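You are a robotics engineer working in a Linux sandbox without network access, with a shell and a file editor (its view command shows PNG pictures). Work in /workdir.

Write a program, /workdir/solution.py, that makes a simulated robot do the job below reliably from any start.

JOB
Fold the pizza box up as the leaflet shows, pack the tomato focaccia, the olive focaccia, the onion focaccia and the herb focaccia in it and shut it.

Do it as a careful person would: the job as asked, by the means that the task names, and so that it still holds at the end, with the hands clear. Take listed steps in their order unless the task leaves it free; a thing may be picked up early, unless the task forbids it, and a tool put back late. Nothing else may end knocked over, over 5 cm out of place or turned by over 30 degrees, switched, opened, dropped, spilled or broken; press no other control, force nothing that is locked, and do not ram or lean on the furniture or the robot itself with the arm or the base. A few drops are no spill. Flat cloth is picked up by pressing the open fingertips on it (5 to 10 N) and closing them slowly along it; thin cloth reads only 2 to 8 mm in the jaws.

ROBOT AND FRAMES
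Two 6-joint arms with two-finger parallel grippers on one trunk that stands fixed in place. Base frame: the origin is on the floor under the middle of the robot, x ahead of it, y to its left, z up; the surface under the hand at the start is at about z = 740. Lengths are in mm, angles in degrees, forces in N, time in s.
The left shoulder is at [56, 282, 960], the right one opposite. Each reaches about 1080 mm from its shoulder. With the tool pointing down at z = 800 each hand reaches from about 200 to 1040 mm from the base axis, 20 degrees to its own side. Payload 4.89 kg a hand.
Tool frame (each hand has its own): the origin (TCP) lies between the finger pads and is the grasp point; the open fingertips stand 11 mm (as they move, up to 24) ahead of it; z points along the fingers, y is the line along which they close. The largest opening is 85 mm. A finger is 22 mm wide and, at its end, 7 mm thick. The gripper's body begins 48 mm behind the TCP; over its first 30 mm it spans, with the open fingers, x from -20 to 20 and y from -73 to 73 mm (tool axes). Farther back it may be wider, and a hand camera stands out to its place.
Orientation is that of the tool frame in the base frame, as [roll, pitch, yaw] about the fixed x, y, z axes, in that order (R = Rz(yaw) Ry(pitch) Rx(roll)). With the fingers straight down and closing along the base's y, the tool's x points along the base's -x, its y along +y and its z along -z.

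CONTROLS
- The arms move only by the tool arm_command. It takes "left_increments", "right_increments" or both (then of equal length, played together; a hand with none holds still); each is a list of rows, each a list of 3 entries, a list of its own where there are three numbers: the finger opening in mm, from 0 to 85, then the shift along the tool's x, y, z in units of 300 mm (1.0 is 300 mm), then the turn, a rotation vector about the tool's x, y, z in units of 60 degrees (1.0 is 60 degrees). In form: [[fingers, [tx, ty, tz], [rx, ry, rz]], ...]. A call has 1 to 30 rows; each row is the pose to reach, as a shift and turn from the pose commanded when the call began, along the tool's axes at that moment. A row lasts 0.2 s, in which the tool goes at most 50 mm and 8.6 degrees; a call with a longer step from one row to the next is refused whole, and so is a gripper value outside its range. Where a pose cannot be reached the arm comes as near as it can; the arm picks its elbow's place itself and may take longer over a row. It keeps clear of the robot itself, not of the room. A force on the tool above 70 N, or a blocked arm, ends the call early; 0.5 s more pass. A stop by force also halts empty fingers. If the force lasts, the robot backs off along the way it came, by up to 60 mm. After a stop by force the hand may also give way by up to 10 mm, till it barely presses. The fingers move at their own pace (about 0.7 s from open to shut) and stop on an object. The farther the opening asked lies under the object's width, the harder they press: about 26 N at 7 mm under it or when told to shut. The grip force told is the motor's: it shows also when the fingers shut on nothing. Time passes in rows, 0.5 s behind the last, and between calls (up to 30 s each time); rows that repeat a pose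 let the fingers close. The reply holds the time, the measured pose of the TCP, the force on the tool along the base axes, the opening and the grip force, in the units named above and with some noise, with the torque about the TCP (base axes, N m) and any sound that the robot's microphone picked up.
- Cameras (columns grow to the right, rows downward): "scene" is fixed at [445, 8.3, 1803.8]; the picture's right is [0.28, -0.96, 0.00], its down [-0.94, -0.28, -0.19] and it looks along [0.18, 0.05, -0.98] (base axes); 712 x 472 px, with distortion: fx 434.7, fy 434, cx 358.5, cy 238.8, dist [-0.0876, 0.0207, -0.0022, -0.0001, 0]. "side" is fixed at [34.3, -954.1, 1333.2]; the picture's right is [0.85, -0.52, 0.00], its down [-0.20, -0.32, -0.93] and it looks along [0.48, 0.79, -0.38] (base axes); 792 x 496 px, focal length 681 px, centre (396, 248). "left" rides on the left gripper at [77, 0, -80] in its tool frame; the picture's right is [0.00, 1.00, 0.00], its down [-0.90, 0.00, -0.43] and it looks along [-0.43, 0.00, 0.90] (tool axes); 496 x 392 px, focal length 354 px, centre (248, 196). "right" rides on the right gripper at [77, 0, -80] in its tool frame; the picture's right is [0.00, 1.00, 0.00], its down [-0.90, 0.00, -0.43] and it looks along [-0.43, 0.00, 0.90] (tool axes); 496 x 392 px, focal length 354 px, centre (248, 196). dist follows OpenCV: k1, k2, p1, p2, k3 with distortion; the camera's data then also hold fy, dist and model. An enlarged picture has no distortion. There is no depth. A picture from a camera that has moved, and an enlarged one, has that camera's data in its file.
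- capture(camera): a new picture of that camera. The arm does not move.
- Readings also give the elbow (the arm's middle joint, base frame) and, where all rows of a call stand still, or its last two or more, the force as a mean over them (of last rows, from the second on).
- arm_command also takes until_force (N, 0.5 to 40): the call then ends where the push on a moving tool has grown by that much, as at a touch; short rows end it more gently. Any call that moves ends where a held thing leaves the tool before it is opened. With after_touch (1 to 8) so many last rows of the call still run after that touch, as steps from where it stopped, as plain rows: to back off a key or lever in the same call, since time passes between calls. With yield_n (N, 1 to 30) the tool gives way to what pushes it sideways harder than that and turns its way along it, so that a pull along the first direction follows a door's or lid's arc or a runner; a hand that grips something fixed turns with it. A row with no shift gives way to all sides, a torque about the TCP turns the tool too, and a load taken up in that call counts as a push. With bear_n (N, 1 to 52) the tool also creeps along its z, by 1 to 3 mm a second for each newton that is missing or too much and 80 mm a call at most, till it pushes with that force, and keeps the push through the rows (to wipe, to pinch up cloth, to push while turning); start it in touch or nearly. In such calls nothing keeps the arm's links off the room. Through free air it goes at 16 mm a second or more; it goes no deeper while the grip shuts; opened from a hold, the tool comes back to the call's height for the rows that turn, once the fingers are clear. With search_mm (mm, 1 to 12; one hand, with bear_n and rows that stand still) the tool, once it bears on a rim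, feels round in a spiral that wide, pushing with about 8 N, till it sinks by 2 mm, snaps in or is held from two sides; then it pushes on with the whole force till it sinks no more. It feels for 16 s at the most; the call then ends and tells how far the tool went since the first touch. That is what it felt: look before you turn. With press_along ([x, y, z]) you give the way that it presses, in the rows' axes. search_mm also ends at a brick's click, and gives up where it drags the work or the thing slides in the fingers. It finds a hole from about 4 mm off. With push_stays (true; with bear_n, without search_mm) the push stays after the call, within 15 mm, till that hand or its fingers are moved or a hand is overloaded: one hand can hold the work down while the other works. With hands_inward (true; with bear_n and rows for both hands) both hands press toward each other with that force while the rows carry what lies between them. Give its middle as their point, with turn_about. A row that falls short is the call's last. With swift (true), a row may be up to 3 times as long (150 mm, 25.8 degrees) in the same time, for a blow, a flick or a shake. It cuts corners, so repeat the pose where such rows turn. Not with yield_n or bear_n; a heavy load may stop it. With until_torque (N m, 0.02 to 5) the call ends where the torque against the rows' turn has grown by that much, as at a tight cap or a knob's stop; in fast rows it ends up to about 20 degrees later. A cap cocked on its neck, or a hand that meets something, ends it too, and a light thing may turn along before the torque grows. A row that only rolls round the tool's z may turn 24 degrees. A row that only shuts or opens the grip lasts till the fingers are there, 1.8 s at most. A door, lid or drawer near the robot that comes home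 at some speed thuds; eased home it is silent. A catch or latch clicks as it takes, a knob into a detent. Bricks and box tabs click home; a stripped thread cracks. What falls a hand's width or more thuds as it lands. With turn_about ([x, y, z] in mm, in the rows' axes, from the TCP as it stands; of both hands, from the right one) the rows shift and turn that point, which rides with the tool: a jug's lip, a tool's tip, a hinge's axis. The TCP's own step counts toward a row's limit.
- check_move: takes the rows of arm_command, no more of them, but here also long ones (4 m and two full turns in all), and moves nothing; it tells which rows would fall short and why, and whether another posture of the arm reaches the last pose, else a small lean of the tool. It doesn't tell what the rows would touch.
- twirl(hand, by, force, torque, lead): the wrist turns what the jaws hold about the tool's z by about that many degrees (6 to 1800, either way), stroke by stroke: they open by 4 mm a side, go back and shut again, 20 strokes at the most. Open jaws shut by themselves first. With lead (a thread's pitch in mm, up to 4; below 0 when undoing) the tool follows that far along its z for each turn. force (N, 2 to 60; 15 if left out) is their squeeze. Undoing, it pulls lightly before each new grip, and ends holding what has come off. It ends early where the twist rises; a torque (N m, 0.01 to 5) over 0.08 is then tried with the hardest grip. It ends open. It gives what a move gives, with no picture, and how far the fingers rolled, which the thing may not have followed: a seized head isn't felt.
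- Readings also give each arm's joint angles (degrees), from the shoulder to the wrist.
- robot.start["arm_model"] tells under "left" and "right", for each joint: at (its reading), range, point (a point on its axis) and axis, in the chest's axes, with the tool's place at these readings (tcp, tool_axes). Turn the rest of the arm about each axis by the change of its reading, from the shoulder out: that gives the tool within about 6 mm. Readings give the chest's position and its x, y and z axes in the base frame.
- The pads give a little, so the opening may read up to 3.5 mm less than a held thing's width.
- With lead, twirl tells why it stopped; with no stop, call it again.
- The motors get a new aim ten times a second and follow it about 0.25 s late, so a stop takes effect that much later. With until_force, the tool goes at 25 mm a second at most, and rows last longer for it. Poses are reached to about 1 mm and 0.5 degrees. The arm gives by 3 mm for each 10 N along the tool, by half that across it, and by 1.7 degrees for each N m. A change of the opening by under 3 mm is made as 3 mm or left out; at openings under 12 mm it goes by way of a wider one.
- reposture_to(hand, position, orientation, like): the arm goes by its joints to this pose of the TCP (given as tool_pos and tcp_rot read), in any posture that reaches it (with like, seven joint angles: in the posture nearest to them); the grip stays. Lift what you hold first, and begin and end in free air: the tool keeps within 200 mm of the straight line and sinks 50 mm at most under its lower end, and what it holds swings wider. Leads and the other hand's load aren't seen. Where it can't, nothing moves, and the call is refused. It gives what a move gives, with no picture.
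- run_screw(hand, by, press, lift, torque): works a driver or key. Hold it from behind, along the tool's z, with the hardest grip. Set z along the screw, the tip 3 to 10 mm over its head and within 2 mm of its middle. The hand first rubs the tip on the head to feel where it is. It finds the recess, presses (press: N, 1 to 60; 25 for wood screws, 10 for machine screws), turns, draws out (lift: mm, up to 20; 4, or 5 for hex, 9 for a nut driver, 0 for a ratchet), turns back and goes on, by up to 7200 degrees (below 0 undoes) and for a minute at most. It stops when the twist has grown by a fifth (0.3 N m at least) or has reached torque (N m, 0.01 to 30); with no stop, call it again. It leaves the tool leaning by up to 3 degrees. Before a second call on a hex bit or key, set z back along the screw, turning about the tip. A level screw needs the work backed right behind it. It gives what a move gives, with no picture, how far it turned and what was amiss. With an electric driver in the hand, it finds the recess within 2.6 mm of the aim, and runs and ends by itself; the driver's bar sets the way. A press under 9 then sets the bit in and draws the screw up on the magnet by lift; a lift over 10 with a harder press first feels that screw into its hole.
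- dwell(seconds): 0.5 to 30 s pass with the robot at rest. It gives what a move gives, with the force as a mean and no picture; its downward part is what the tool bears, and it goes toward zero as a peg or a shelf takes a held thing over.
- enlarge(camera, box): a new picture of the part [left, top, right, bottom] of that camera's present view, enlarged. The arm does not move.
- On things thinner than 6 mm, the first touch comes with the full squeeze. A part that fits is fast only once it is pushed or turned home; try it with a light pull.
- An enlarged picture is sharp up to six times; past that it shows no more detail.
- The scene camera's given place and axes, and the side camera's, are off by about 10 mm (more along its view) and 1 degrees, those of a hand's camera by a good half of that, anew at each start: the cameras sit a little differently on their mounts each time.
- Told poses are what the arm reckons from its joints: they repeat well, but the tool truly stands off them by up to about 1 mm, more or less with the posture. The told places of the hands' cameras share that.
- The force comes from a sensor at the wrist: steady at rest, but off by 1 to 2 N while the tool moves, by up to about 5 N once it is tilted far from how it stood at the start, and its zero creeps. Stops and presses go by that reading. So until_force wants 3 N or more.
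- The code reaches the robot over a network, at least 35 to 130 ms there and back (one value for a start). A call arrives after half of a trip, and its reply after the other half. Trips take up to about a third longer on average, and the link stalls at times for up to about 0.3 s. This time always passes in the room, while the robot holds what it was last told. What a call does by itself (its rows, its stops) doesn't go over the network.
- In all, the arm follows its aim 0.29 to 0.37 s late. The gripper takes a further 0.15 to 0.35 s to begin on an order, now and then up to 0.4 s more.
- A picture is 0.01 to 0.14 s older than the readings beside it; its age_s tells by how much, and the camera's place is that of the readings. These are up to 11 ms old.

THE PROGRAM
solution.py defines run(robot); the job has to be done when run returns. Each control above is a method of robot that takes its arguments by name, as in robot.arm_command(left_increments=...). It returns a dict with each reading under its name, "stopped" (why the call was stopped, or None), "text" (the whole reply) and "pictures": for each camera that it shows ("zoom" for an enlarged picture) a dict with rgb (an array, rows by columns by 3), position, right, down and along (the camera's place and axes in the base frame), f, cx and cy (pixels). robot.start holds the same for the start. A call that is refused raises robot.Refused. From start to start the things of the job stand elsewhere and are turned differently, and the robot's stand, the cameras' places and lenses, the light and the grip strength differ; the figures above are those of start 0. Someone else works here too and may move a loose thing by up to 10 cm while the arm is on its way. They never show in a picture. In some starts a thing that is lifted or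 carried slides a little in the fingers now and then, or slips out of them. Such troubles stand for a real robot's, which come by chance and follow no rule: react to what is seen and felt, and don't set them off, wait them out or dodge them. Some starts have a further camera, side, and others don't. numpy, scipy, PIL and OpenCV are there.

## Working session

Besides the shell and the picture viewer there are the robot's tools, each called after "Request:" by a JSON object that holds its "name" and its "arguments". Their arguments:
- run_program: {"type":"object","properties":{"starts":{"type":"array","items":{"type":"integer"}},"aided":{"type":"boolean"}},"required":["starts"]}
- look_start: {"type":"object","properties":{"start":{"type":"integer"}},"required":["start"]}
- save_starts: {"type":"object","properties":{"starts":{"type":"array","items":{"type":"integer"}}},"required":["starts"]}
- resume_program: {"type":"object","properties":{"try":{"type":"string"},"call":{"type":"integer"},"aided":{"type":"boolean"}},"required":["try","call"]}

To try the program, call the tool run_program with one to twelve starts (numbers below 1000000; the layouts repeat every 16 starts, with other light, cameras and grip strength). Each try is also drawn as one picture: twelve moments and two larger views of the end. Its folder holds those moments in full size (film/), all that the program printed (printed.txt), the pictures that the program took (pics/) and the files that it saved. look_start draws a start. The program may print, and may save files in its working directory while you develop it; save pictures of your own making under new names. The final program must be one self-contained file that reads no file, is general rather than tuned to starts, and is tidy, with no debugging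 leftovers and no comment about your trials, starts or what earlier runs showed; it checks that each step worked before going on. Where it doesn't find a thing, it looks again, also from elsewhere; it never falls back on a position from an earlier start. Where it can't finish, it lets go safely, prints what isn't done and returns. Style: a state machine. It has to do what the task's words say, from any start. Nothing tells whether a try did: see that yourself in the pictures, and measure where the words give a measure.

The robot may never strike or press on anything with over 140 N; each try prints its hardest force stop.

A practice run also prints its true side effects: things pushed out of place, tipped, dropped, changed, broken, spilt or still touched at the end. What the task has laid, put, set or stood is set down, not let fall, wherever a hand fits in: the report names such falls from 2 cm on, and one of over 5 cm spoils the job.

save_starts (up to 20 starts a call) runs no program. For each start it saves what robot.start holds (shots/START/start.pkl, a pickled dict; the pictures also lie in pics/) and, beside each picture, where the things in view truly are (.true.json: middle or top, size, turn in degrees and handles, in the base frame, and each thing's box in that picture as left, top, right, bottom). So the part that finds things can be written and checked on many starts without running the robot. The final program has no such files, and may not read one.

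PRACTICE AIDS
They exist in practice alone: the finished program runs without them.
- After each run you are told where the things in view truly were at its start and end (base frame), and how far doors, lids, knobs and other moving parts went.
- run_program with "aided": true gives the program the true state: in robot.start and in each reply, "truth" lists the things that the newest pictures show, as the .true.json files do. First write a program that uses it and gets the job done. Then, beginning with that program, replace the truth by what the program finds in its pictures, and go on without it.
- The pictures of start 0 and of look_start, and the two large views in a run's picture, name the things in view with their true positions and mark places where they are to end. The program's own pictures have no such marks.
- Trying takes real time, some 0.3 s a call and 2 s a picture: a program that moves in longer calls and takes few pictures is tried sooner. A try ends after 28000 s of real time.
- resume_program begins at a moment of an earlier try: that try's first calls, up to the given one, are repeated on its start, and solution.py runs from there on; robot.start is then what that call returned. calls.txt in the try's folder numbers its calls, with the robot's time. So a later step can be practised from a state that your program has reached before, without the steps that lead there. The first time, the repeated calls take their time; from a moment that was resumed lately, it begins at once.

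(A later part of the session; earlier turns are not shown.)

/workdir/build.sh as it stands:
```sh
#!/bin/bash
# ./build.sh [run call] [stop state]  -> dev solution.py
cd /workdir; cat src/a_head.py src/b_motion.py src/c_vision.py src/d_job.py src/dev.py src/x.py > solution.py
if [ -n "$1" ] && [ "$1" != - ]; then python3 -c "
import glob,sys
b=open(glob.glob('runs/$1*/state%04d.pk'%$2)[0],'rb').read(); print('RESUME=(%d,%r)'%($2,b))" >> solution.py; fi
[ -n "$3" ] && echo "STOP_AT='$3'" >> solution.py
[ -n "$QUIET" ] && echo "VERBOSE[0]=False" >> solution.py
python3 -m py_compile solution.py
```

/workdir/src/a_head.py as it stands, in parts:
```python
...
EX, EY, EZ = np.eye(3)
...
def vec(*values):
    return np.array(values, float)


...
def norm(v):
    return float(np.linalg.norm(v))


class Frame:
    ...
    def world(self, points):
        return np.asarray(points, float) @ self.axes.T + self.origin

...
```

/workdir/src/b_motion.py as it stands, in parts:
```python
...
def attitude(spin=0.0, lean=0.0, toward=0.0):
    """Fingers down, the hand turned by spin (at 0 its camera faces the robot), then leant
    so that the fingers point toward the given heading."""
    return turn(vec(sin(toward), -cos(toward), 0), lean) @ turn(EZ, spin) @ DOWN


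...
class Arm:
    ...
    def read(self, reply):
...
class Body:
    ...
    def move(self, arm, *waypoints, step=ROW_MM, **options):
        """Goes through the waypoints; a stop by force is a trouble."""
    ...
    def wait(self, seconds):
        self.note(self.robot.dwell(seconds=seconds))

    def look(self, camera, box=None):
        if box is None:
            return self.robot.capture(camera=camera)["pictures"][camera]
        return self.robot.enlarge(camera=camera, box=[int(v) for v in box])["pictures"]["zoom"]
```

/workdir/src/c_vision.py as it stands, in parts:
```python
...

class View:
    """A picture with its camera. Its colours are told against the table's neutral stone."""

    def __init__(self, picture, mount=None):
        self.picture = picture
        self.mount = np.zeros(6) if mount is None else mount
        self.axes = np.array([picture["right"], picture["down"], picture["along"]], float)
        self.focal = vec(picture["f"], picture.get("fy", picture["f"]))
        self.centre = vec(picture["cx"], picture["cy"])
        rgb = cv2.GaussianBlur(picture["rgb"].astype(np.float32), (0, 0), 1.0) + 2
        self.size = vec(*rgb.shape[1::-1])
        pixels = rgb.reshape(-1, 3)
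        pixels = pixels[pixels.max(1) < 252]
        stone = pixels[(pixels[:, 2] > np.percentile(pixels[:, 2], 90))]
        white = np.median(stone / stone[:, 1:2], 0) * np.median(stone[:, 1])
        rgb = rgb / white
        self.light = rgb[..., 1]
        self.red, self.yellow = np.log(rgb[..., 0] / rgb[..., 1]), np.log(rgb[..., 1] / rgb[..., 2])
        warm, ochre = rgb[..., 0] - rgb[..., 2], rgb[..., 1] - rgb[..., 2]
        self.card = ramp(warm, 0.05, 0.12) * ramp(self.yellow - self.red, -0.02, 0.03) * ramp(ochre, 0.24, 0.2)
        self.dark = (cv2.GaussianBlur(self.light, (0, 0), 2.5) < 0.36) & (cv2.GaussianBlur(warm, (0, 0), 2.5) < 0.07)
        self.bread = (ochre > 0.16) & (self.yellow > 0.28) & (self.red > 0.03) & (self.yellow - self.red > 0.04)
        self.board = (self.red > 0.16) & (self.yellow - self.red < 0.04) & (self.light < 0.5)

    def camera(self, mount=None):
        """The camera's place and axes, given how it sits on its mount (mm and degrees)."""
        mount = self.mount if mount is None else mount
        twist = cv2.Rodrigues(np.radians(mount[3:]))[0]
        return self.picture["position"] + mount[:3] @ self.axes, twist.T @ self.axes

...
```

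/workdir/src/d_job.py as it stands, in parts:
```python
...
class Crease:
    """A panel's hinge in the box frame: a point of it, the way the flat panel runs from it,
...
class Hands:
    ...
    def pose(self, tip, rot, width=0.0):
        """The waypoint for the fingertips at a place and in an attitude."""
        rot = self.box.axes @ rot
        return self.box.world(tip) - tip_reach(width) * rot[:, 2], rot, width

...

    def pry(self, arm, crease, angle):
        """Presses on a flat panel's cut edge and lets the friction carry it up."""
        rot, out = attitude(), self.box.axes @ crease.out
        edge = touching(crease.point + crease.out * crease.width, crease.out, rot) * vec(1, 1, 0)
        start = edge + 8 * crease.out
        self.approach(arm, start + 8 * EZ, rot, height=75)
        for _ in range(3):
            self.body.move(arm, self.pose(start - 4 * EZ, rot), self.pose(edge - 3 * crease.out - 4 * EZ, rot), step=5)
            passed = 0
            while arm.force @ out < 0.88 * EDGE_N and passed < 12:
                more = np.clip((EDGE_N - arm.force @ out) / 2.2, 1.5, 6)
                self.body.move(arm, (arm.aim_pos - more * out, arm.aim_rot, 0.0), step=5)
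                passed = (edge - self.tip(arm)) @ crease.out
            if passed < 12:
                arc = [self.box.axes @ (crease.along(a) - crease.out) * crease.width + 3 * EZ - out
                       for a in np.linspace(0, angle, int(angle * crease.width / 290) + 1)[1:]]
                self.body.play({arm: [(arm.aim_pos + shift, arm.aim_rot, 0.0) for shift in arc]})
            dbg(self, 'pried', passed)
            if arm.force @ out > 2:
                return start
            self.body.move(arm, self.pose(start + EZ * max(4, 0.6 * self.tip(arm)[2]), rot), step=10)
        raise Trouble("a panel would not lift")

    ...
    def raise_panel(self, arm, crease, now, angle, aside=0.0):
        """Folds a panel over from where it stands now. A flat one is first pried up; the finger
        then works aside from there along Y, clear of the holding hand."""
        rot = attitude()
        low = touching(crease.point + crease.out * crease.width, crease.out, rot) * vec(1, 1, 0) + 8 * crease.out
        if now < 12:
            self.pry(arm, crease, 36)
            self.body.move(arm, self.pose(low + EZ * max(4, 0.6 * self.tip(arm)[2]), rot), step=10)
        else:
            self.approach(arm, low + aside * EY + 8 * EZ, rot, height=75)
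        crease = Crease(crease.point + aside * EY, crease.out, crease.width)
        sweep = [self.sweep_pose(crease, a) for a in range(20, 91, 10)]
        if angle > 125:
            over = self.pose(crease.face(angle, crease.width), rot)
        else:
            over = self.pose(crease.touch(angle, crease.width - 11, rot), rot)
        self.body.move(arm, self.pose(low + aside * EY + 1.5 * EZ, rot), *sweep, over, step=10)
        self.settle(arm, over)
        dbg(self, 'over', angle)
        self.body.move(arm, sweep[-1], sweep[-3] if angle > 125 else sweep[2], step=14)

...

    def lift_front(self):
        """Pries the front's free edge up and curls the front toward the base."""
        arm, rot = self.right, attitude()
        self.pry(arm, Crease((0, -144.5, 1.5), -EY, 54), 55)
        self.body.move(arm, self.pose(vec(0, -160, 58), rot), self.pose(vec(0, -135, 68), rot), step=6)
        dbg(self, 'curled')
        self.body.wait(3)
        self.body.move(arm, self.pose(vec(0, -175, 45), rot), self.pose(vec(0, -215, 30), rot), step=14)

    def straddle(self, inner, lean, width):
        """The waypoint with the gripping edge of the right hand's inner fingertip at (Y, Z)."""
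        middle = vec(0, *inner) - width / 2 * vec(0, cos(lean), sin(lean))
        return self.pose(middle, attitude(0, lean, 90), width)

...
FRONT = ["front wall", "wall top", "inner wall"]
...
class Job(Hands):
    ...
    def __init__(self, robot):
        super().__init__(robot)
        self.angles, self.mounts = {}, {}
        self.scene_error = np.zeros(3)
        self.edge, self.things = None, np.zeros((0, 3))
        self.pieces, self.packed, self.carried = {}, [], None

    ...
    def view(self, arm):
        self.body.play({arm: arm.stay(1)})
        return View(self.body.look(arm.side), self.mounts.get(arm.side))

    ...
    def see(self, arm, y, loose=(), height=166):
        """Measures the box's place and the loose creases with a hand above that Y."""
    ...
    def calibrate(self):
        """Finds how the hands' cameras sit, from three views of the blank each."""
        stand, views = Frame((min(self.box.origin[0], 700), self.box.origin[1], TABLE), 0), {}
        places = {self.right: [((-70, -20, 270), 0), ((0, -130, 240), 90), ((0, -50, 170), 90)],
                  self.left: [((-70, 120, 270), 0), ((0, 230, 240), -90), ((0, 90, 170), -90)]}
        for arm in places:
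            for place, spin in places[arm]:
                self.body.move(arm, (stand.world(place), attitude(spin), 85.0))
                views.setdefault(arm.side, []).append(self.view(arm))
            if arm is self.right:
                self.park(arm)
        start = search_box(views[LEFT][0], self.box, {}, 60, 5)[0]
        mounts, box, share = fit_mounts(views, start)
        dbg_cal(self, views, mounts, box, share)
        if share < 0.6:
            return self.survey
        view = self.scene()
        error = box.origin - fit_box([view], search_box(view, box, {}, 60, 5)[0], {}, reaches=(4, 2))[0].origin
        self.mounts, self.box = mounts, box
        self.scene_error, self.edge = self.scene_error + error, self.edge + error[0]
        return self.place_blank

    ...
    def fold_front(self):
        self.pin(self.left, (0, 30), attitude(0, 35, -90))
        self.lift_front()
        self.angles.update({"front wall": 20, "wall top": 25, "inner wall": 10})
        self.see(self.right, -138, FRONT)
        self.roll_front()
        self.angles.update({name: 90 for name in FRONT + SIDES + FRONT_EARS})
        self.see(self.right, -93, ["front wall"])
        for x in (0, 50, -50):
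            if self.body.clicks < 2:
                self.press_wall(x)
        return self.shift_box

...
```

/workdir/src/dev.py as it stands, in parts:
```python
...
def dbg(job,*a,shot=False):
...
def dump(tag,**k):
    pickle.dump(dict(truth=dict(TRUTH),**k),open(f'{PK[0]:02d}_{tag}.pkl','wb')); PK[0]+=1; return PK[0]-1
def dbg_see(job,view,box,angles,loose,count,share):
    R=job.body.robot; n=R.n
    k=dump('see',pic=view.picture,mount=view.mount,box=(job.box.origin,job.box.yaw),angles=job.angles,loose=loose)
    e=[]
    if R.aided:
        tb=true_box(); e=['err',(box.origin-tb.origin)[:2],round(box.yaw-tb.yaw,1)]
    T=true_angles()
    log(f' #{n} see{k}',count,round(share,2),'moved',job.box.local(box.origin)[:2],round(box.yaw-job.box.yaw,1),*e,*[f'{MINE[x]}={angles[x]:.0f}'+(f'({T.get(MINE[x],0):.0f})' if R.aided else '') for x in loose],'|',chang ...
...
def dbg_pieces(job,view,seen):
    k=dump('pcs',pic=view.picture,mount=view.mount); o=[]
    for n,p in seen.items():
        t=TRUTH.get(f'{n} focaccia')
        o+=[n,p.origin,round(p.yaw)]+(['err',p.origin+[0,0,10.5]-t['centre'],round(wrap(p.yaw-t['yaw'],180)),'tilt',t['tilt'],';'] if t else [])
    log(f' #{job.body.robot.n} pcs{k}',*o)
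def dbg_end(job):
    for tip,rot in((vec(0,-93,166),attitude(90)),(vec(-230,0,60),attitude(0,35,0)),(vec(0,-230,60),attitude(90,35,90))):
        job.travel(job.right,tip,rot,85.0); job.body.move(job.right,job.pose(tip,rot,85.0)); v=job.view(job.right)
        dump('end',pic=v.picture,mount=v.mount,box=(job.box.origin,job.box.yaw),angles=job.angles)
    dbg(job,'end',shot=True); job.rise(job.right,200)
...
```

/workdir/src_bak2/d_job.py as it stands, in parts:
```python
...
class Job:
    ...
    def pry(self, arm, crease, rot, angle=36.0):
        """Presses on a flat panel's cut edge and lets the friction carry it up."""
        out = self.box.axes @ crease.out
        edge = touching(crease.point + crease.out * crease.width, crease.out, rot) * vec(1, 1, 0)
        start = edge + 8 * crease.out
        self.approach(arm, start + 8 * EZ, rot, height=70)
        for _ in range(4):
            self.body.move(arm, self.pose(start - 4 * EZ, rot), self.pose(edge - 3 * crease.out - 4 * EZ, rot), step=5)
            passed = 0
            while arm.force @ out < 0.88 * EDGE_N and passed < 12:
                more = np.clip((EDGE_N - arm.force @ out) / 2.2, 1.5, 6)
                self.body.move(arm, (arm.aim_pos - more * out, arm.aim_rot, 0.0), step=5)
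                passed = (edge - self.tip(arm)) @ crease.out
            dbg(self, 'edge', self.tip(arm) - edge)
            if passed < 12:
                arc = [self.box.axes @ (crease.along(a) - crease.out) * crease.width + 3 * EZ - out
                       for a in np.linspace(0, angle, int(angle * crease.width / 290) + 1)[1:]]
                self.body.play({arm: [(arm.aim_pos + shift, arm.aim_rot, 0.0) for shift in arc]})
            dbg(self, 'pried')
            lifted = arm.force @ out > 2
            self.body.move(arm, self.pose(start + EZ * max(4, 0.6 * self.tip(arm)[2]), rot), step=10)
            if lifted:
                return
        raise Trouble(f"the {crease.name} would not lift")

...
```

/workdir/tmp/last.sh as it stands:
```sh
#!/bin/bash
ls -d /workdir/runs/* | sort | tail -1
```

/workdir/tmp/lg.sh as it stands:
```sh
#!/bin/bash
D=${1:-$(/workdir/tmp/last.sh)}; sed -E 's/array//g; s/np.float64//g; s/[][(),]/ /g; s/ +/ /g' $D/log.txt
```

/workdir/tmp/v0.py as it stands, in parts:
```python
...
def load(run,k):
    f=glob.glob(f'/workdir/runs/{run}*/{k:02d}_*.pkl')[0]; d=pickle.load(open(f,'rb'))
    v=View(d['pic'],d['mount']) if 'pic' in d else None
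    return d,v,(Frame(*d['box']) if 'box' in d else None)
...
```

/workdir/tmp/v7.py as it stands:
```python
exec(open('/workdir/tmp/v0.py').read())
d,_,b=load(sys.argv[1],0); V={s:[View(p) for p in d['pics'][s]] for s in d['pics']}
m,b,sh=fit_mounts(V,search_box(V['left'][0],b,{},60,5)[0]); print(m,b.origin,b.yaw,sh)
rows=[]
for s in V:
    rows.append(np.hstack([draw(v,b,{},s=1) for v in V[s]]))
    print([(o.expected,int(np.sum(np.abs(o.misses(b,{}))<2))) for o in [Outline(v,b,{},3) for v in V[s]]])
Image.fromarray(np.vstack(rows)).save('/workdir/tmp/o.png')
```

View /workdir/tmp/o.png

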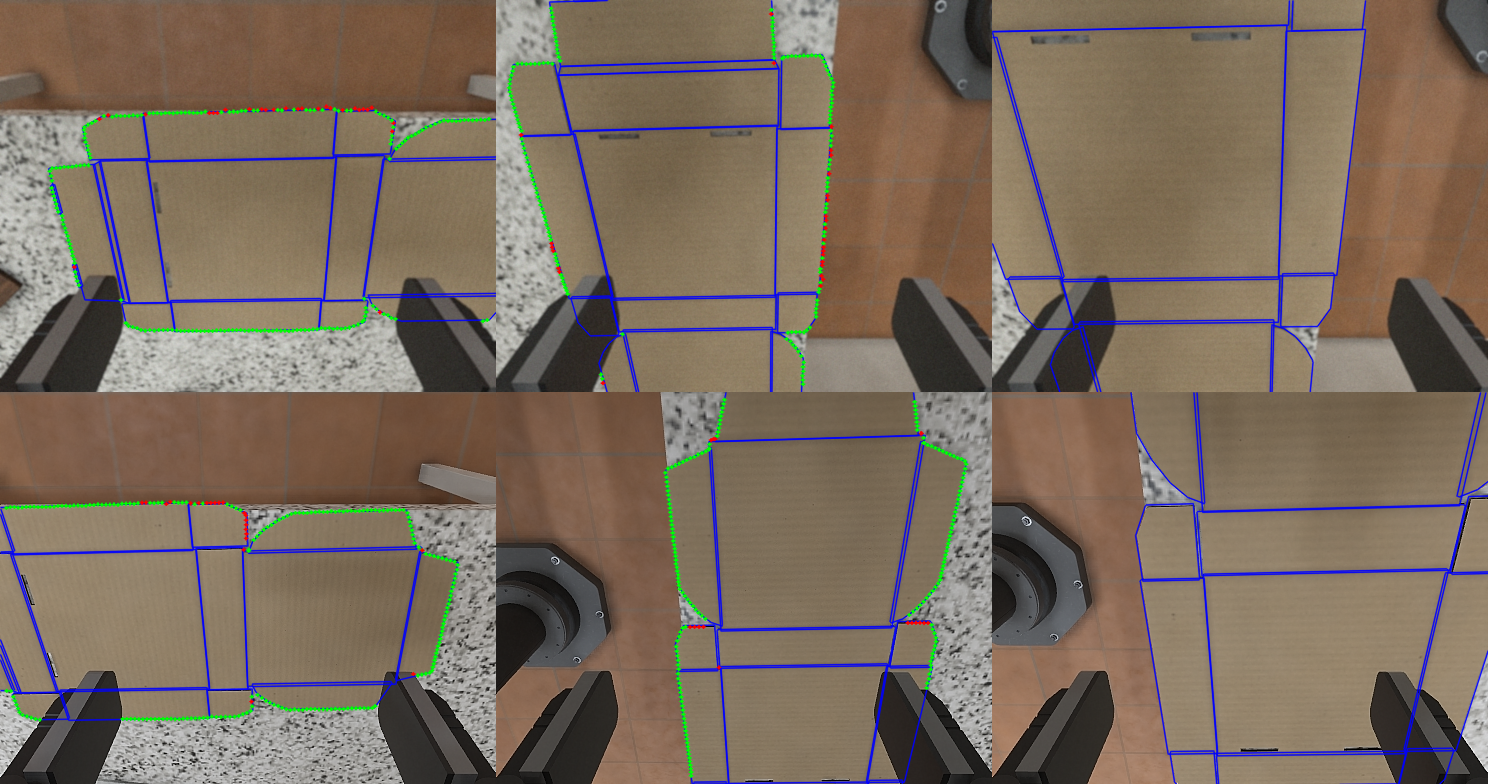

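```bash
cd /workdir; cat > tmp/v8.py <<'E'
exec(open('/workdir/tmp/v0.py').read())
def white(p,q=90):
    rgb = cv2.GaussianBlur(p["rgb"].astype(np.float32), (0, 0), 1.0) + 2
    pixels = rgb.reshape(-1, 3); pixels = pixels[pixels.max(1) < 252]
    stone = pixels[(pixels[:, 2] > np.percentile(pixels[:, 2], q))]
    return np.median(stone / stone[:, 1:2], 0) * np.median(stone[:, 1])
for run in('036_start2','036_start6','036_start4'):
    d,_,b=load(run,0)
    for s in d['pics']: print(run,s,*[white(p).round().astype(int) for p in d['pics'][s]])
    if run!='036_start4':
        print(*[white(load(run,k)[0]['pic']).round().astype(int) for k in range(1,16)])
E
python3 tmp/v8.py; cat src_bak2/d_job.py | grep -n "def " | head -50; grep -n "def raise_front" -A22 src_bak2/d_job.py
```

```text
036_start2 right [187 190 183] [204 207 199] [190 192 184]
036_start2 left [192 195 188] [189 193 187] [187 191 186]
[192 196 190] [186 190 182] [189 193 185] [175 178 171] [183 186 179] [195 198 191] [179 183 176] [185 189 182] [173 176 170] [190 192 185] [201 204 197] [198 201 193] [203 206 200] [196 199 191] [190 192 185]
036_start6 right [131 126 121] [131 126 121] [119 114 109]
036_start6 left [179 179 172] [185 185 178] [186 185 178]
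[193 193 186] [175 174 167] [156 156 150] [177 177 170] [171 170 163] [175 175 168] [177 176 169] [171 171 164] [164 163 157] [179 179 172] [131 126 121] [130 126 120] [133 128 123] [132 127 122] [139 134 128]
036_start4 right [185 186 179] [173 173 167] [157 140 113]
036_start4 left [171 170 168] [155 154 152] [153 137 114]
12:    def __init__(self, name, point, out, width, up=EZ):
15:    def along(self, angle):
18:    def back(self, angle):
22:    def touch(self, angle, reach, rot):
28:def touching(point, normal, rot):
36:    def __init__(self, robot):
41:    def pose(self, tip, rot, width=0.0):
46:    def tip(self, arm):
49:    def rise(self, arm, height=CLEAR):
55:    def approach(self, arm, tip, rot, width=0.0, height=CLEAR):
62:    def hold(self, arm, spot, rot, force=HOLD_N, top=CARD):
68:    def slide(self, arm, goal, spot):
80:    def pry(self, arm, crease, rot, angle=36.0):
105:    def sweep_pose(self, crease, angle, rot, depth=11.0):
111:    def settle(self, arm, waypoint, seconds):
119:    def raise_panel(self, arm, crease, rot, angle, aside, seconds=8):
135:    def ear_pose(self, crease, angle, rot, give=0.7):
139:    def fold_ear(self, arm, sx, sy, angle, seconds=8):
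150:    def fold_sides(self):
155:    def fold_ears(self):
166:    def raise_front(self):
172:    def straddle(self, inner, lean, width):
177:    def roll_front(self):
192:    def fold_lid_edges(self, wing=156, flap=98):
200:    def wing_pose(self, wall, lid, width, back=0.0):
207:    def raise_back(self):
225:    def lid_panel(self, wall=90):
228:    def lid_pose(self, wall, lid, reach, lean, width):
235:    def shut(self):
253:        def tuck(lid, flap, reach):
166:    def raise_front(self):
167-        arm, rot = self.right, attitude(0)
168-        whole = Crease("front wall", (0, -96.5, 1.5), -EY, 102)
169-        self.pry(arm, whole, rot, 72)
170-        dbg(self, 'up', shot=True)
171-
172-    def straddle(self, inner, lean, width):
173-        """The waypoint with the inner edge of the right hand's inner fingertip at (Y, Z)."""
174-        middle = vec(0, *inner) - width / 2 * vec(0, cos(lean), sin(lean))
175-        return self.pose(middle, attitude(0, lean, 90), width)
176-
177-    def roll_front(self):
178-        arm = self.right
179-        self.body.move(arm, self.straddle((-205, 42), 25, 40), step=14)
180-        dbg(self, 'open', shot=True)
181-        for part in ([(-165, 50), (-135, 68)], [(-110, 78), (-95, 81), (-83, 78)], [(-72, 71), (-65, 62)], [(-62, 51)]):
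182-            self.body.move(arm, *[self.straddle(p, 25, 40) for p in part], step=8)
183-            dbg(self, 'roll', part[-1], shot=True)
184-        for z, lean in ((40, 20), (30, 10), (22, 0)):
185-            self.body.move(arm, self.straddle((-62.3, z), lean, 36 / cos(lean)), step=5)
186-            dbg(self, 'down', z, shot=True)
187-        for w in (26, 18, 12):
188-            self.body.move(arm, self.straddle((-98.3 + w, 20), 0, w))
```

```bash
cd /workdir; python3 - <<'E'
import re
p='src/c_vision.py'; s=open(p).read()
s=s.replace('''class View:
    """A picture with its camera. Its colours are told against the table's neutral stone."""

    def __init__(self, picture, mount=None):
''','''def smoothed(picture):
    return cv2.GaussianBlur(picture["rgb"].astype(np.float32), (0, 0), 1.0) + 2


def stone_colour(pictures):
    """The colour that a camera gives the table's neutral stone, the bluest thing in its pictures."""
    pixels = np.vstack([smoothed(picture).reshape(-1, 3) for picture in pictures])
    pixels = pixels[pixels.max(1) < 252]
    stone = pixels[pixels[:, 2] > np.percentile(pixels[:, 2], 91)]
    return np.median(stone / stone[:, 1:2], 0) * np.median(stone[:, 1])


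class View:
    """A picture with its camera. Its colours are told against that of the stone."""

    def __init__(self, picture, mount=None, white=None):
''')
a=s.index('        rgb = cv2.GaussianBlur(picture["rgb"].astype(np.float32), (0, 0), 1.0) + 2\n        self.size'); b=s.index('        self.light = rgb[..., 1]')
s=s[:a]+'''        rgb = smoothed(picture) / (stone_colour([picture]) if white is None else white)
        self.size = vec(*rgb.shape[1::-1])
'''+s[b:]
open(p,'w').write(s)

p='src/d_job.py'; s=open(p).read()
s=s.replace('''    def pry(self, arm, crease, angle):''','''    def pry(self, arm, crease, angle, rot):''')
s=s.replace('''        rot, out = attitude(), self.box.axes @ crease.out
''','''        out = self.box.axes @ crease.out
''')
s=s.replace("self.pry(arm, crease, 36)","self.pry(arm, crease, 36, rot)")
a=s.index('    def lift_front(self):'); b=s.index('    def straddle(')
s=s[:a]+'''    def lift_front(self):
        """Pries the front's free edge up, takes a deeper hold under it and raises the front wall."""
        arm, rot = self.right, attitude(90)
        self.pry(arm, Crease((0, -144.5, 1.5), -EY, 54), 55, rot)
        self.body.move(arm, self.pose(vec(0, -182, 10), rot), step=10)
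        dbg(self, 'deeper')
        for part in ([(-170, 28), (-158, 42)], [(-146, 50), (-133, 56)], [(-120, 58), (-112, 56)]):
            self.body.move(arm, *[self.pose(vec(0, y, z), rot) for y, z in part], step=7)
            dbg(self, 'curl')
        self.body.wait(3)
        self.body.move(arm, self.pose(vec(0, -150, 50), rot), self.pose(vec(0, -215, 50), rot), step=14)

'''+s[b:]
s=s.replace("self.angles, self.mounts = {}, {}","self.angles, self.mounts, self.whites = {}, {}, {}")
s=s.replace("View(self.body.look(arm.side), self.mounts.get(arm.side))","View(self.body.look(arm.side), self.mounts.get(arm.side), self.whites.get(arm.side))")
s=s.replace('''            for place, spin in places[arm]:
                self.body.move(arm, (stand.world(place), attitude(spin), 85.0))
                views.setdefault(arm.side, []).append(self.view(arm))
''','''            pictures = []
            for place, spin in places[arm]:
                self.body.move(arm, (stand.world(place), attitude(spin), 85.0))
                pictures.append(self.body.look(arm.side))
            self.whites[arm.side] = stone_colour(pictures)
            views[arm.side] = [View(picture, None, self.whites[arm.side]) for picture in pictures]
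''')
s=s.replace('''{"front wall": 20, "wall top": 25, "inner wall": 10}''','''{"front wall": 40, "wall top": 5, "inner wall": 25}''')
open(p,'w').write(s)
s=open('src/dev.py').read()
s=s.replace("mount=view.mount,","mount=view.mount,white=job.whites.get(side_of(job,view)),").replace("k=dump('pcs',pic=view.picture,mount=view.mount)","k=dump('pcs',pic=view.picture,mount=view.mount,white=job.whites.get(side_of(job,view)),box=(job.box.origin,job.box.yaw),angles=job.angles)").replace("mount=v.mount,","mount=v.mount,white=job.whites.get('right'),")
s=s.replace("def dbg_see(","def side_of(job,view): return min((job.left,job.right),key=lambda a:norm(a.pos-view.picture['position'])).side\ndef dbg_see(")
open('src/dev.py','w').write(s)
s=open('tmp/v0.py').read().replace("View(d['pic'],d['mount'])","View(d['pic'],d['mount'],d.get('white'))"); open('tmp/v0.py','w').write(s)
s=open('tmp/v7.py').read().replace("[View(p) for p","[View(p,None,stone_colour(d['pics'][s])) for p"); open('tmp/v7.py','w').write(s)
E
grep -n "def view" -A4 src/d_job.py; python3 tmp/v7.py 036_start4; python3 tmp/v7.py 036_start6;  grep "== fold_front " runs/036_start[26]/log.txt
```

```text
291:    def view(self, arm):
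292-        self.body.play({arm: arm.stay(1)})
293-        return View(self.body.look(arm.side), self.mounts.get(arm.side), self.whites.get(arm.side))
294-
295-    def scene(self):
{'right': array([-3.3,  0.4,  5. ,  0.7, -0.3, -0.2]), 'left': array([-0.4, -4.1, -0.8,  0.1, -0.4,  0.1])} [764.6 229.8 740. ] 1.3781014173142592 0.8787878787878788
[(239, 222), (202, 190), (132, 117)]
[(245, 236), (197, 190), (151, 145)]
{'right': array([ -3.5,   0.5, -10.2,  -0.2,  -0.6,  -0.7]), 'left': array([ 5. , -2.1,  4. ,  0.2, -0.4, -0.4])} [627.9 120.6 740. ] -2.6355329247489987 0.9265536723163842
[(256, 251), (220, 220), (176, 164)]
[(281, 274), (210, 210), (213, 202)]
runs/036_start2/log.txt:== fold_front @155 t=316
runs/036_start6/log.txt:== fold_front @165 t=320
```

```bash
cd /workdir; ./build.sh 036_start6 165 shift_box; grep -n "^    def shift_box" solution.py; ls runs/036_start6 | head -40
```

```text
1120:    def shift_box(self):
00_cal.pkl
01_see.pkl
02_see.pkl
03_see.pkl
04_see.pkl
05_see.pkl
06_see.pkl
07_see.pkl
08_see.pkl
09_see.pkl
10_see.pkl
11_see.pkl
12_see.pkl
13_see.pkl
14_see.pkl
15_see.pkl
16_see.pkl
17_see.pkl
18_see.pkl
calls.txt
film
film.png
log.txt
pics
printed.txt
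solution.py
state0000.pk
state0004.pk
state0025.pk
state0037.pk
state0051.pk
state0057.pk
state0075.pk
state0098.pk
state0102.pk
state0112.pk
state0122.pk
state0132.pk
state0136.pk
state0151.pk
```

Request:
{"name": "resume_program", "arguments": {"try": "036_start6", "call": 165, "aided": true}}

```text
start 6: the program ran to its end; ended at 419 s after 72 calls; force stops 0; side effects: pizza carton is still touched; pizza carton inner is still touched; picture: runs/037_start6/film.png
truly, at the start (base frame, mm): pizza box middle [627.0, 121.0, 741.0], turned -3.0 degrees; tomato focaccia middle [767.0, -153.0, 760.0], turned -168.0 degrees; pizza box inside top [627.0, 123.0, 743.0], turned -3.0 degrees; olive focaccia middle [787.0, -231.0, 760.0], turned -174.0 degrees; onion focaccia middle [792.0, -311.0, 760.0], turned -168.0 degrees; herb focaccia middle [812.0, -389.0, 760.0], turned -174.0 degrees; pizza box left side middle [512.0, 126.0, 741.0], turned to 0.0 degrees (shut 90.0, open 0.0); pizza box left back ear middle [518.0, 247.0, 741.0], turned to 0.0 degrees (shut 90.0, open 0.0); pizza box back wall middle [633.0, 242.0, 741.0], turned to -0.0 degrees (shut 90.0, open 0.0); pizza box left front ear middle [506.0, 4.0, 741.0], turned to -0.0 degrees (shut 90.0, open 0.0); pizza box front wall middle [621.0, 0.0, 741.0], turned to -0.0 degrees (shut 90.0, open 0.0); pizza box left lid wing middle [533.0, 365.0, 741.0], turned to 0.0 degrees (shut 90.0, open 0.0); pizza box wall top middle [620.0, -27.0, 741.0], turned to -0.0 degrees (shut 90.0, open 0.0); pizza box right side middle [743.0, 115.0, 741.0], turned to 0.0 degrees (shut 90.0, open 0.0); pizza box lid middle [638.0, 357.0, 741.0], turned to 0.0 degrees (shut 90.0, open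 0.0); pizza box right back ear middle [748.0, 236.0, 741.0], turned to 0.0 degrees (shut 90.0, open 0.0)
truly, at the end (base frame, mm): pizza box middle [595.0, 97.0, 741.0], turned -1.0 degrees; tomato focaccia middle [767.0, -153.0, 760.0], turned -168.0 degrees; pizza box inside top [595.0, 99.0, 743.0], turned -1.0 degrees; olive focaccia middle [787.0, -231.0, 760.0], turned -174.0 degrees; onion focaccia middle [792.0, -311.0, 760.0], turned -168.0 degrees; herb focaccia middle [812.0, -389.0, 760.0], turned -174.0 degrees; pizza box left front ear middle [528.0, 4.0, 768.0], turned to 86.3 degrees (shut 90.0, open 0.0); pizza box inner wall middle [593.0, -19.0, 784.0], turned to 87.3 degrees (shut 90.0, open 0.0); pizza box wall top middle [592.0, -40.0, 772.0], turned to 35.1 degrees (shut 90.0, open 0.0); pizza box back wall middle [598.0, 218.0, 741.0], turned to 0.0 degrees (shut 90.0, open 0.0); pizza box front wall middle [593.0, -19.0, 755.0], turned to 34.8 degrees (shut 90.0, open 0.0); pizza box right back ear middle [664.0, 190.0, 768.0], turned to 88.0 degrees (shut 90.0, open 0.0); pizza box left back ear middle [530.0, 193.0, 768.0], turned to 87.8 degrees (shut 90.0, open 0.0); pizza box right side middle [689.0, 95.0, 766.0], turned to 84.5 degrees (shut 90.0, open 0.0); pizza box left side middle [501.0, 99.0, 766.0], turned to 84.8 degrees (shut 90.0, open 0.0); pizza box right front ear middle [658.0, 1.0, 768.0], turned to 86.8 degrees (shut 90.0, open 0.0)
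truly, parts that move: pizza box left side turns from 90 (shut) to 0 (open) degrees: 0 at the start, 0 to 139.5 on the way, 84.8 at the end; pizza box left back ear turns from 90 (shut) to 0 (open) degrees: 0 at the start, -10.4 to 148.4 on the way, 87.8 at the end; pizza box back wall turns from 90 (shut) to 0 (open) degrees: -0 at the start, -0 to -0 on the way, 0 at the end; pizza box left front ear turns from 90 (shut) to 0 (open) degrees: -0 at the start, -10.5 to 141.4 on the way, 86.3 at the end; pizza box front wall turns from 90 (shut) to 0 (open) degrees: -0 at the start, -0 to 91 on the way, 34.8 at the end; pizza box left lid wing turns from 90 (shut) to 0 (open) degrees: 0 at the start, 0 to 0 on the way, 0 at the end; pizza box wall top turns from 90 (shut) to 0 (open) degrees: -0 at the start, -0 to 58.1 on the way, 35.1 at the end; pizza box right side turns from 90 (shut) to 0 (open) degrees: 0 at the start, 0 to 139.3 on the way, 84.5 at the end
```

```bash
cd /workdir; tmp/lg.sh runs/037_start6; tmp/lg.sh runs/023_start0 | tail -22;  tmp/lg.sh runs/022_start0 | tail -22
```

```text
== fold_front @165 t=320
 #6 pried 2.4 | fB=88 nB=88 fS=78 nS=77 fF=84 nF=84 WT=15 IW=54 | R 1.1 -176.7 45.1 F 0.4 -5.7 4.8 
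 #8 deeper | WT=10 IW=49 | R 0. -183.7 10. F -0.1 -2.7 1.3 
 #10 curl | FW=25 WT=12 | R -0.2 -158.3 41.5 F 0.1 -1.8 -0.6 
 #12 curl | FW=48 WT=14 | R 0.5 -134.3 59.1 F -1.6 -5.6 5.2 
 #14 curl | FW=64 WT=17 IW=71 | R 0.5 -112.7 60.1 F -1.5 -3.5 7.4 
 #21 see0 183 0.82 moved 0.2 2.3 -0.3 err 1.2 -1.1 -0.2 FW=35 34 WT=59 6 IW=-32 39 | FW=34 WT=6 IW=39
 #26 rolled | fF=92 nF=93 FW=91 WT=13 IW=79 | R -0.3 -80.2 46.1 F -3. -3.6 8.3 
 #28 astride | fS=81 nS=82 fF=90 nF=90 IW=105 | R 0.1 -77.8 36.9 F -7.2 -0.5 32.7 
 #30 pinch 28.8 8.8 | fS=84 nS=84 WT=24 IW=109 | R 0.3 -82.9 32.9 F -6.1 -1.9 29. 
 #32 pinch 28.5 8.3 | fS=86 nS=86 WT=38 IW=112 | R 2.1 -83.5 17.5 F 0.7 0.2 18.8 
 #34 pinch 13.9 8.7 | fS=87 nS=87 WT=50 IW=123 | R 1.5 -90.7 9.6 F 3.4 -1.5 4.3 
 #36 pinch 9.3 30.6 | WT=58 IW=121 | R 1.4 -93.1 9.3 F 5.6 0.1 3. 
 #43 see1 111 0.5 moved 4.8 -0.8 0.0 err 4.9 -1.9 -0.2 FW=52 52 | fS=83 nS=83 fF=84 nF=84 FW=52 WT=29 IW=69
 #46 pressed 24 0 | fS=90 nS=90 fF=88 nF=88 WT=33 IW=90 | R -0.3 -90.6 50.2 F -5.9 2.5 20.6 
 #48 pressed 35 0 | | R -0.3 -90.7 50. F -8.8 -0.4 32.6 
 #50 pressed 46 0 | fF=91 nF=91 | R -0.2 -90.4 49.9 F -11.6 -1.4 43.4 
 #56 pressed 24 0 | fF=87 nF=87 FW=49 | R 50.3 -90.8 50.4 F -7.2 0.8 22.2 
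 #58 pressed 35 0 | | R 50.4 -90.8 50.2 F -10.1 -0.7 33.2 
 #60 pressed 46 0 | fF=92 nF=92 | R 50.5 -90.5 50.1 F -12.3 -2.7 43.6 
 #66 pressed 24 0 | FW=33 WT=35 IW=94 | R -49.9 -92.1 49.7 F -5.2 -1. 20.6 
 #68 pressed 35 0 | nS=92 fF=94 nF=93 | R -49.8 -91.5 48.7 F -8. -0.5 33.4 
 #70 pressed 46 0 | fS=92 | R -49.8 -91.9 48.3 F -8.3 -4. 43.1 
#6 open 27.6 0.9 | WT=94 IW=62 FW=88 nF=90 fF=90 fB=87 nB=88 fS=90 nS=90 | R 0.3 -89.9 19.7 F 0. 2.1 1.4 | box 0. 0. 0.0
#9 low 27.9 1.9 | WT=95 IW=64 | R 0.5 -89.1 10.1 F 0.3 3.9 4.4 | box 0. 0. 0.0
#12 14 18.9 14.2 | WT=78 IW=89 FW=89 fS=89 nS=89 | R 0.5 -89.4 9.9 F -2.1 0.5 6.5 | box 0. 0. 0.0
#15 0 13.2 17.8 | WT=68 IW=107 FW=90 fF=91 | R 0.5 -91.5 9.9 F -0.3 -6. 8.1 | box 0. 0. 0.0
#19 pull 9.3 26.2 | WT=71 IW=109 fF=90 | R 0.7 -93.7 9.9 F -0.5 -0.9 4.8 | box 0. 0. 0.0
#22 open 30.3 0.1 | WT=75 IW=104 FW=90 | R 0.7 -93.8 10.6 F 0. 0. -0.4 | box 0. 0. 0.0
#25 up | WT=76 IW=103 | | box 0. 0. 0.0 shot 0
#9 edge 1. 3.9 -0.2 | fB=87 nB=88 fS=78 nS=79 fF=84 nF=84 | R 1. -201.1 -0.2 F -1.4 -20. 9.3 | box -0. 1. 0.0
#12 pried | WT=4 IW=-2 | R 0.3 -122.8 95.6 F -0.2 -0.3 -1. | box 1. 1. 0.0
#18 edge 1. 4. -0.4 | | R 1. -201. -0.4 F -1.1 -21. 9.5 | box 0.9 2. -0.6
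#21 pried | FW=66 WT=16 IW=7 | R -0.1 -122.8 96. F -0.3 -1.6 -1.1 | box 0.9 2. -0.6
#28 edge 0.6 18.1 0.5 | FW=-0 WT=65 IW=16 | R 0.6 -186.9 0.5 F -1.9 -5.3 11.3 | box 0.9 2. -0.6
#30 pried | | R 0.6 -186.9 0.5 F -1.9 -5.3 11.3 | box 0.9 2. -0.6
#33 up | FW=12 WT=32 IW=5 | R -0.4 -212.8 4.1 F -0.5 0.5 -0.7 | box 0.9 2. -0.6 shot 0
#37 open | | R -0. -223.6 33.4 F 0.2 0.4 -0.6 | box 0.9 2. -0.6 shot 1
#41 roll -135 68 | FW=27 WT=58 IW=11 | R -0.2 -153.8 60. F 1. -2.3 2.1 | box 0.9 2. -0.6 shot 2
#45 roll -83 78 | nF=85 FW=70 WT=56 | R -0.5 -101.6 69.7 F 1.1 -2.6 1.5 | box 0.9 2. -0.6 shot 3
#49 roll -65 62 | fS=80 nS=80 fF=98 nF=96 FW=84 WT=63 IW=15 | R -0.4 -82.5 55.6 F 0.4 -1.9 5. | box 0.9 2. -0.6 shot 4
#53 roll -62 51 | fS=84 nS=85 fF=104 nF=102 FW=88 WT=71 IW=17 | R -0.2 -78.7 45.9 F 0.3 0.2 7.5 | box 0.9 2. -0.6 shot 5
 STOP stopped in row 2 right hand : the held thing left the tool; the commanded pose is now the measured one
#58 down 40 | fS=91 nS=91 fF=100 nF=96 FW=88 WT=91 IW=15 | R -0.3 -79.6 36.7 F -0.7 1. 5. | box 0.9 2. -0.6 shot 6
#62 down 30 | fF=98 nF=95 WT=88 IW=27 | R 0.1 -78.8 35.2 F -2.6 0.9 15.7 | box 0.9 2. -0.6 shot 7
#66 down 22 | fS=90 fF=90 nF=90 WT=97 IW=37 | R -0. -80. 24.1 F 0.8 1. 3.1 | box 1.9 2.1 -0.6 shot 8
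#71 pinch 26 27.3 2.5 | IW=50 | R -0.3 -84.2 21.3 F -0.4 2.8 1.8 | box 1.9 2.1 -0.6 shot 9
#76 pinch 18 20.1 6.6 | IW=62 | R -0. -87.3 21. F -0.3 7.9 -0.5 | box 1.9 2.1 -0.6 shot 10
#81 pinch 12 19.2 23.3 | nS=90 WT=93 IW=67 | R -0.3 -88.1 20.9 F 0.6 12.7 -0.9 | box 2. 1.1 -0.6 shot 11
```

```bash
cd /workdir; python3 - <<'E'
p='src/d_job.py'; s=open(p).read()
a=s.index('    def lift_front(self):'); b=s.index('    def straddle(')
s=s[:a]+'''    def lift_front(self):
        """Pries the front's free edge up, takes a deeper hold under it and raises the whole front.
        The finger rises faster than the edge, so that the two upper creases stay straight."""
        arm, rot = self.right, attitude(90)
        self.pry(arm, Crease((0, -96.5, 1.5), -EY, 102), 27, rot)
        self.body.move(arm, self.pose(vec(0, -199, 40), rot), self.pose(vec(0, -199, 7), rot), step=10)
        dbg(self, 'deeper')
        for part in ([(-195, 20), (-187, 34)], [(-175, 49), (-150, 68)], [(-124, 76)]):
            self.body.move(arm, *[self.pose(vec(0, y, z), rot) for y, z in part], step=7)
            dbg(self, 'curl')
        self.body.wait(3)
        self.body.move(arm, self.pose(vec(0, -160, 66), rot), self.pose(vec(0, -215, 60), rot), step=14)

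'''+s[b:]
s=s.replace('''{"front wall": 40, "wall top": 5, "inner wall": 25}''','''{"front wall": 35, "wall top": 5, "inner wall": 0}''').replace("self.see(self.right, -138, FRONT)","self.see(self.right, -138, FRONT[:1])")
open(p,'w').write(s)
E
./build.sh 036_start6 165 shift_box
```

```text
(no output)
```

Request:
{"name": "resume_program", "arguments": {"try": "036_start6", "call": 165, "aided": true}}

```text
start 6: the program ran to its end; ended at 385 s after 52 calls; force stops 0; side effects: pizza carton is still touched; picture: runs/038_start6/film.png
truly, at the start (base frame, mm): pizza box middle [627.0, 121.0, 741.0], turned -3.0 degrees; tomato focaccia middle [767.0, -153.0, 760.0], turned -168.0 degrees; pizza box inside top [627.0, 123.0, 743.0], turned -3.0 degrees; olive focaccia middle [787.0, -231.0, 760.0], turned -174.0 degrees; onion focaccia middle [792.0, -311.0, 760.0], turned -168.0 degrees; herb focaccia middle [812.0, -389.0, 760.0], turned -174.0 degrees; pizza box left side middle [512.0, 126.0, 741.0], turned to 0.0 degrees (shut 90.0, open 0.0); pizza box left back ear middle [518.0, 247.0, 741.0], turned to 0.0 degrees (shut 90.0, open 0.0); pizza box back wall middle [633.0, 242.0, 741.0], turned to -0.0 degrees (shut 90.0, open 0.0); pizza box left front ear middle [506.0, 4.0, 741.0], turned to -0.0 degrees (shut 90.0, open 0.0); pizza box front wall middle [621.0, 0.0, 741.0], turned to -0.0 degrees (shut 90.0, open 0.0); pizza box left lid wing middle [533.0, 365.0, 741.0], turned to 0.0 degrees (shut 90.0, open 0.0); pizza box wall top middle [620.0, -27.0, 741.0], turned to -0.0 degrees (shut 90.0, open 0.0); pizza box right side middle [743.0, 115.0, 741.0], turned to 0.0 degrees (shut 90.0, open 0.0); pizza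 box lid middle [638.0, 357.0, 741.0], turned to 0.0 degrees (shut 90.0, open 0.0); pizza box right back ear middle [748.0, 236.0, 741.0], turned to 0.0 degrees (shut 90.0, open 0.0)
truly, at the end (base frame, mm): pizza box middle [595.0, 97.0, 741.0], turned -1.0 degrees; tomato focaccia middle [767.0, -153.0, 760.0], turned -168.0 degrees; pizza box inside top [595.0, 98.0, 743.0], turned -1.0 degrees; olive focaccia middle [787.0, -231.0, 760.0], turned -174.0 degrees; onion focaccia middle [792.0, -311.0, 760.0], turned -168.0 degrees; herb focaccia middle [812.0, -389.0, 760.0], turned -174.0 degrees; pizza box back wall middle [597.0, 217.0, 742.0], turned to 0.0 degrees (shut 90.0, open 0.0); pizza box right back ear middle [667.0, 189.0, 771.0], turned to 88.0 degrees (shut 90.0, open 0.0); pizza box left back ear middle [526.0, 192.0, 771.0], turned to 87.8 degrees (shut 90.0, open 0.0); pizza box right side middle [691.0, 95.0, 765.0], turned to 77.9 degrees (shut 90.0, open 0.0); pizza box left side middle [498.0, 99.0, 765.0], turned to 77.3 degrees (shut 90.0, open 0.0); pizza box right front ear middle [661.0, -1.0, 771.0], turned to 84.3 degrees (shut 90.0, open 0.0); pizza box left front ear middle [524.0, 2.0, 771.0], turned to 83.5 degrees (shut 90.0, open 0.0); pizza box front wall middle [592.0, -24.0, 742.0], turned to 0.2 degrees (shut 90.0, open 0.0); pizza box lid middle [600.0, 333.0, 742.0], turned to -0.0 degrees (shut 90.0, open 0.0); pizza box wall top middle [591.0, -52.0, 742.0], turned to 3.4 degrees (shut 90.0, open 0.0)
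truly, parts that move: pizza box left side turns from 90 (shut) to 0 (open) degrees: 0 at the start, 0 to 77.3 on the way, 77.3 at the end; pizza box left back ear turns from 90 (shut) to 0 (open) degrees: 0 at the start, 0 to 87.8 on the way, 87.8 at the end; pizza box back wall turns from 90 (shut) to 0 (open) degrees: -0 at the start, -0 to -0 on the way, 0 at the end; pizza box left front ear turns from 90 (shut) to 0 (open) degrees: -0 at the start, -0 to 83.5 on the way, 83.5 at the end; pizza box front wall turns from 90 (shut) to 0 (open) degrees: -0 at the start, -0 to 11.4 on the way, 0.2 at the end; pizza box left lid wing turns from 90 (shut) to 0 (open) degrees: 0 at the start, 0 to 0 on the way, 0 at the end; pizza box wall top turns from 90 (shut) to 0 (open) degrees: -0 at the start, -0 to 19.5 on the way, 3.4 at the end; pizza box right side turns from 90 (shut) to 0 (open) degrees: 0 at the start, 0 to 78 on the way, 77.9 at the end
```

```bash
cd /workdir; tmp/lg.sh
```

```text
== fold_front @165 t=320
 #5 pried 2.1 | fB=88 nB=88 fS=78 nS=77 fF=84 nF=84 FW=11 WT=20 IW=14 | R 0.6 -191.9 45.9 F 0.1 -7.7 1.8 
 #7 deeper | FW=0 WT=3 IW=-1 | R -0.6 -199.2 6.7 F -0. 0.1 0. 
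 #9 curl | | R 0.2 -186.9 34.7 F 0.1 0.1 -0.6 
 #11 curl | | R -0. -150.1 67.7 F -0.1 -0.2 -0.8 
 #13 curl | | R 0.1 -124.3 75.6 F 0. -0.4 -0.5 
 #20 see0 201 0.92 moved 0.2 1.5 -0.2 err 1.1 -0.9 -0.1 FW=0 0 | 
 #25 rolled | | R 0.3 -80. 42.3 F -1. -1.3 -0.9 
 #27 astride | | R 0.2 -80.7 21.5 F 0. -0.2 -0.4 
 #29 pinch 26.7 0.1 | | R 0.2 -85.1 19.9 F 0.1 -0.1 -0.2 
 #31 pinch 26.7 0.1 | | R -0.4 -85.4 8. F 0.3 -0.3 -0.4 
 #33 pinch 13.9 0.0 | | R -0.5 -90.5 8.2 F 0. -0.2 -0.5 
 #35 pinch 0.0 26.3 | | R 0.8 -93.4 7.8 F 0.1 0.3 -0.1 
 #42 see1 58 0.25 moved 0.3 -1.1 0.1 err 0.4 -2.1 -0.1 FW=5 0 | 
 #45 see2 45 0.27 moved -15.1 -113.7 -4.1 err -17.2 -114.4 -4.2 FW=44 0 | 
 #48 see3 43 0.21 moved 13.1 -98.5 2.8 err 11.3 -99.7 2.6 FW=36 0 | 
 #52 see4 8 0.07 moved -114.6 -36.3 -7.0 err -115.2 -35. -7.1 FW=77 0 | 
Traceback most recent call last :
 File "solution.py" line 1357 in run
 state=state 
 File "solution.py" line 1115 in fold_front
 self.see self.right -93 "front wall" 
 ~~~~~~~~^^^^^^^^^^^^^^^^^^^^^^^^^^^^^^^^^
 File "solution.py" line 959 in see
 raise Trouble "the box does not look as it should" 
<run_path>.Trouble: the box does not look as it should
```

```bash
cd /workdir; python3 - <<'E'
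p='src/d_job.py'; s=open(p).read()
a=s.index('    def lift_front(self):'); b=s.index('    def straddle(')
s=s[:a]+'''    def lift_front(self):
        """Pries the whole front up, which breaks the crease at the wall's top before the inner
        wall's, bends that crease on, takes a deeper hold and raises the front wall."""
        arm, rot = self.right, attitude(90)
        self.pry(arm, Crease((0, -96.5, 1.5), -EY, 102), 27, rot)
        self.body.move(arm, self.pose(vec(0, -176, 42), rot), step=5)
        dbg(self, 'bent')
        self.body.move(arm, self.pose(vec(0, -176, 14), rot), step=7)
        dbg(self, 'deeper')
        for part in ([(-167, 30), (-157, 42)], [(-146, 50), (-133, 55)]):
            self.body.move(arm, *[self.pose(vec(0, y, z), rot) for y, z in part], step=7)
            dbg(self, 'curl')
        self.body.wait(3)
        self.body.move(arm, self.pose(vec(0, -160, 50), rot), self.pose(vec(0, -215, 50), rot), step=14)

'''+s[b:]
s=s.replace('''{"front wall": 35, "wall top": 5, "inner wall": 0}''','''{"front wall": 25, "wall top": 35, "inner wall": 0}''')
open(p,'w').write(s)
E
./build.sh 036_start6 165 shift_box
```

```text
(no output)
```

Request:
{"name": "resume_program", "arguments": {"try": "036_start6", "call": 165, "aided": true}}

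```text
start 6: the program ran to its end; ended at 388 s after 48 calls; force stops 0; side effects: pizza carton is still touched; picture: runs/039_start6/film.png
truly, at the start (base frame, mm): pizza box middle [627.0, 121.0, 741.0], turned -3.0 degrees; tomato focaccia middle [767.0, -153.0, 760.0], turned -168.0 degrees; pizza box inside top [627.0, 123.0, 743.0], turned -3.0 degrees; olive focaccia middle [787.0, -231.0, 760.0], turned -174.0 degrees; onion focaccia middle [792.0, -311.0, 760.0], turned -168.0 degrees; herb focaccia middle [812.0, -389.0, 760.0], turned -174.0 degrees; pizza box left side middle [512.0, 126.0, 741.0], turned to 0.0 degrees (shut 90.0, open 0.0); pizza box left back ear middle [518.0, 247.0, 741.0], turned to 0.0 degrees (shut 90.0, open 0.0); pizza box back wall middle [633.0, 242.0, 741.0], turned to -0.0 degrees (shut 90.0, open 0.0); pizza box left front ear middle [506.0, 4.0, 741.0], turned to -0.0 degrees (shut 90.0, open 0.0); pizza box front wall middle [621.0, 0.0, 741.0], turned to -0.0 degrees (shut 90.0, open 0.0); pizza box left lid wing middle [533.0, 365.0, 741.0], turned to 0.0 degrees (shut 90.0, open 0.0); pizza box wall top middle [620.0, -27.0, 741.0], turned to -0.0 degrees (shut 90.0, open 0.0); pizza box right side middle [743.0, 115.0, 741.0], turned to 0.0 degrees (shut 90.0, open 0.0); pizza box lid middle [638.0, 357.0, 741.0], turned to 0.0 degrees (shut 90.0, open 0.0); pizza box right back ear middle [748.0, 236.0, 741.0], turned to 0.0 degrees (shut 90.0, open 0.0)
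truly, at the end (base frame, mm): pizza box middle [595.0, 96.0, 741.0], turned -1.0 degrees; tomato focaccia middle [767.0, -153.0, 760.0], turned -168.0 degrees; pizza box inside top [595.0, 98.0, 743.0], turned -1.0 degrees; olive focaccia middle [787.0, -231.0, 760.0], turned -174.0 degrees; onion focaccia middle [792.0, -311.0, 760.0], turned -168.0 degrees; herb focaccia middle [812.0, -389.0, 760.0], turned -174.0 degrees; pizza box wall top middle [593.0, 3.0, 790.0], turned to 81.1 degrees (shut 90.0, open 0.0); pizza box inner wall middle [593.0, 7.0, 767.0], turned to 97.9 degrees (shut 90.0, open 0.0); pizza box front wall middle [593.0, 0.0, 766.0], turned to 89.5 degrees (shut 90.0, open 0.0); pizza box back wall middle [597.0, 217.0, 741.0], turned to 0.0 degrees (shut 90.0, open 0.0); pizza box right back ear middle [662.0, 189.0, 766.0], turned to 88.0 degrees (shut 90.0, open 0.0); pizza box left back ear middle [532.0, 192.0, 766.0], turned to 87.8 degrees (shut 90.0, open 0.0); pizza box right front ear middle [655.0, 2.0, 766.0], turned to 89.6 degrees (shut 90.0, open 0.0); pizza box right side middle [687.0, 94.0, 766.0], turned to 88.9 degrees (shut 90.0, open 0.0); pizza box left side middle [503.0, 98.0, 766.0], turned to 88.9 degrees (shut 90.0, open 0.0); pizza box lid middle [600.0, 333.0, 741.0], turned to -0.0 degrees (shut 90.0, open 0.0)
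truly, parts that move: pizza box left side turns from 90 (shut) to 0 (open) degrees: 0 at the start, 0 to 88.9 on the way, 88.9 at the end; pizza box left back ear turns from 90 (shut) to 0 (open) degrees: 0 at the start, 0 to 87.8 on the way, 87.8 at the end; pizza box back wall turns from 90 (shut) to 0 (open) degrees: -0 at the start, -0 to -0 on the way, 0 at the end; pizza box left front ear turns from 90 (shut) to 0 (open) degrees: -0 at the start, -0 to 106.1 on the way, 89.6 at the end; pizza box front wall turns from 90 (shut) to 0 (open) degrees: -0 at the start, -0 to 92 on the way, 89.5 at the end; pizza box left lid wing turns from 90 (shut) to 0 (open) degrees: 0 at the start, 0 to 0 on the way, 0 at the end; pizza box wall top turns from 90 (shut) to 0 (open) degrees: -0 at the start, -0 to 81.1 on the way, 81.1 at the end; pizza box right side turns from 90 (shut) to 0 (open) degrees: 0 at the start, 0 to 88.9 on the way, 88.9 at the end
```

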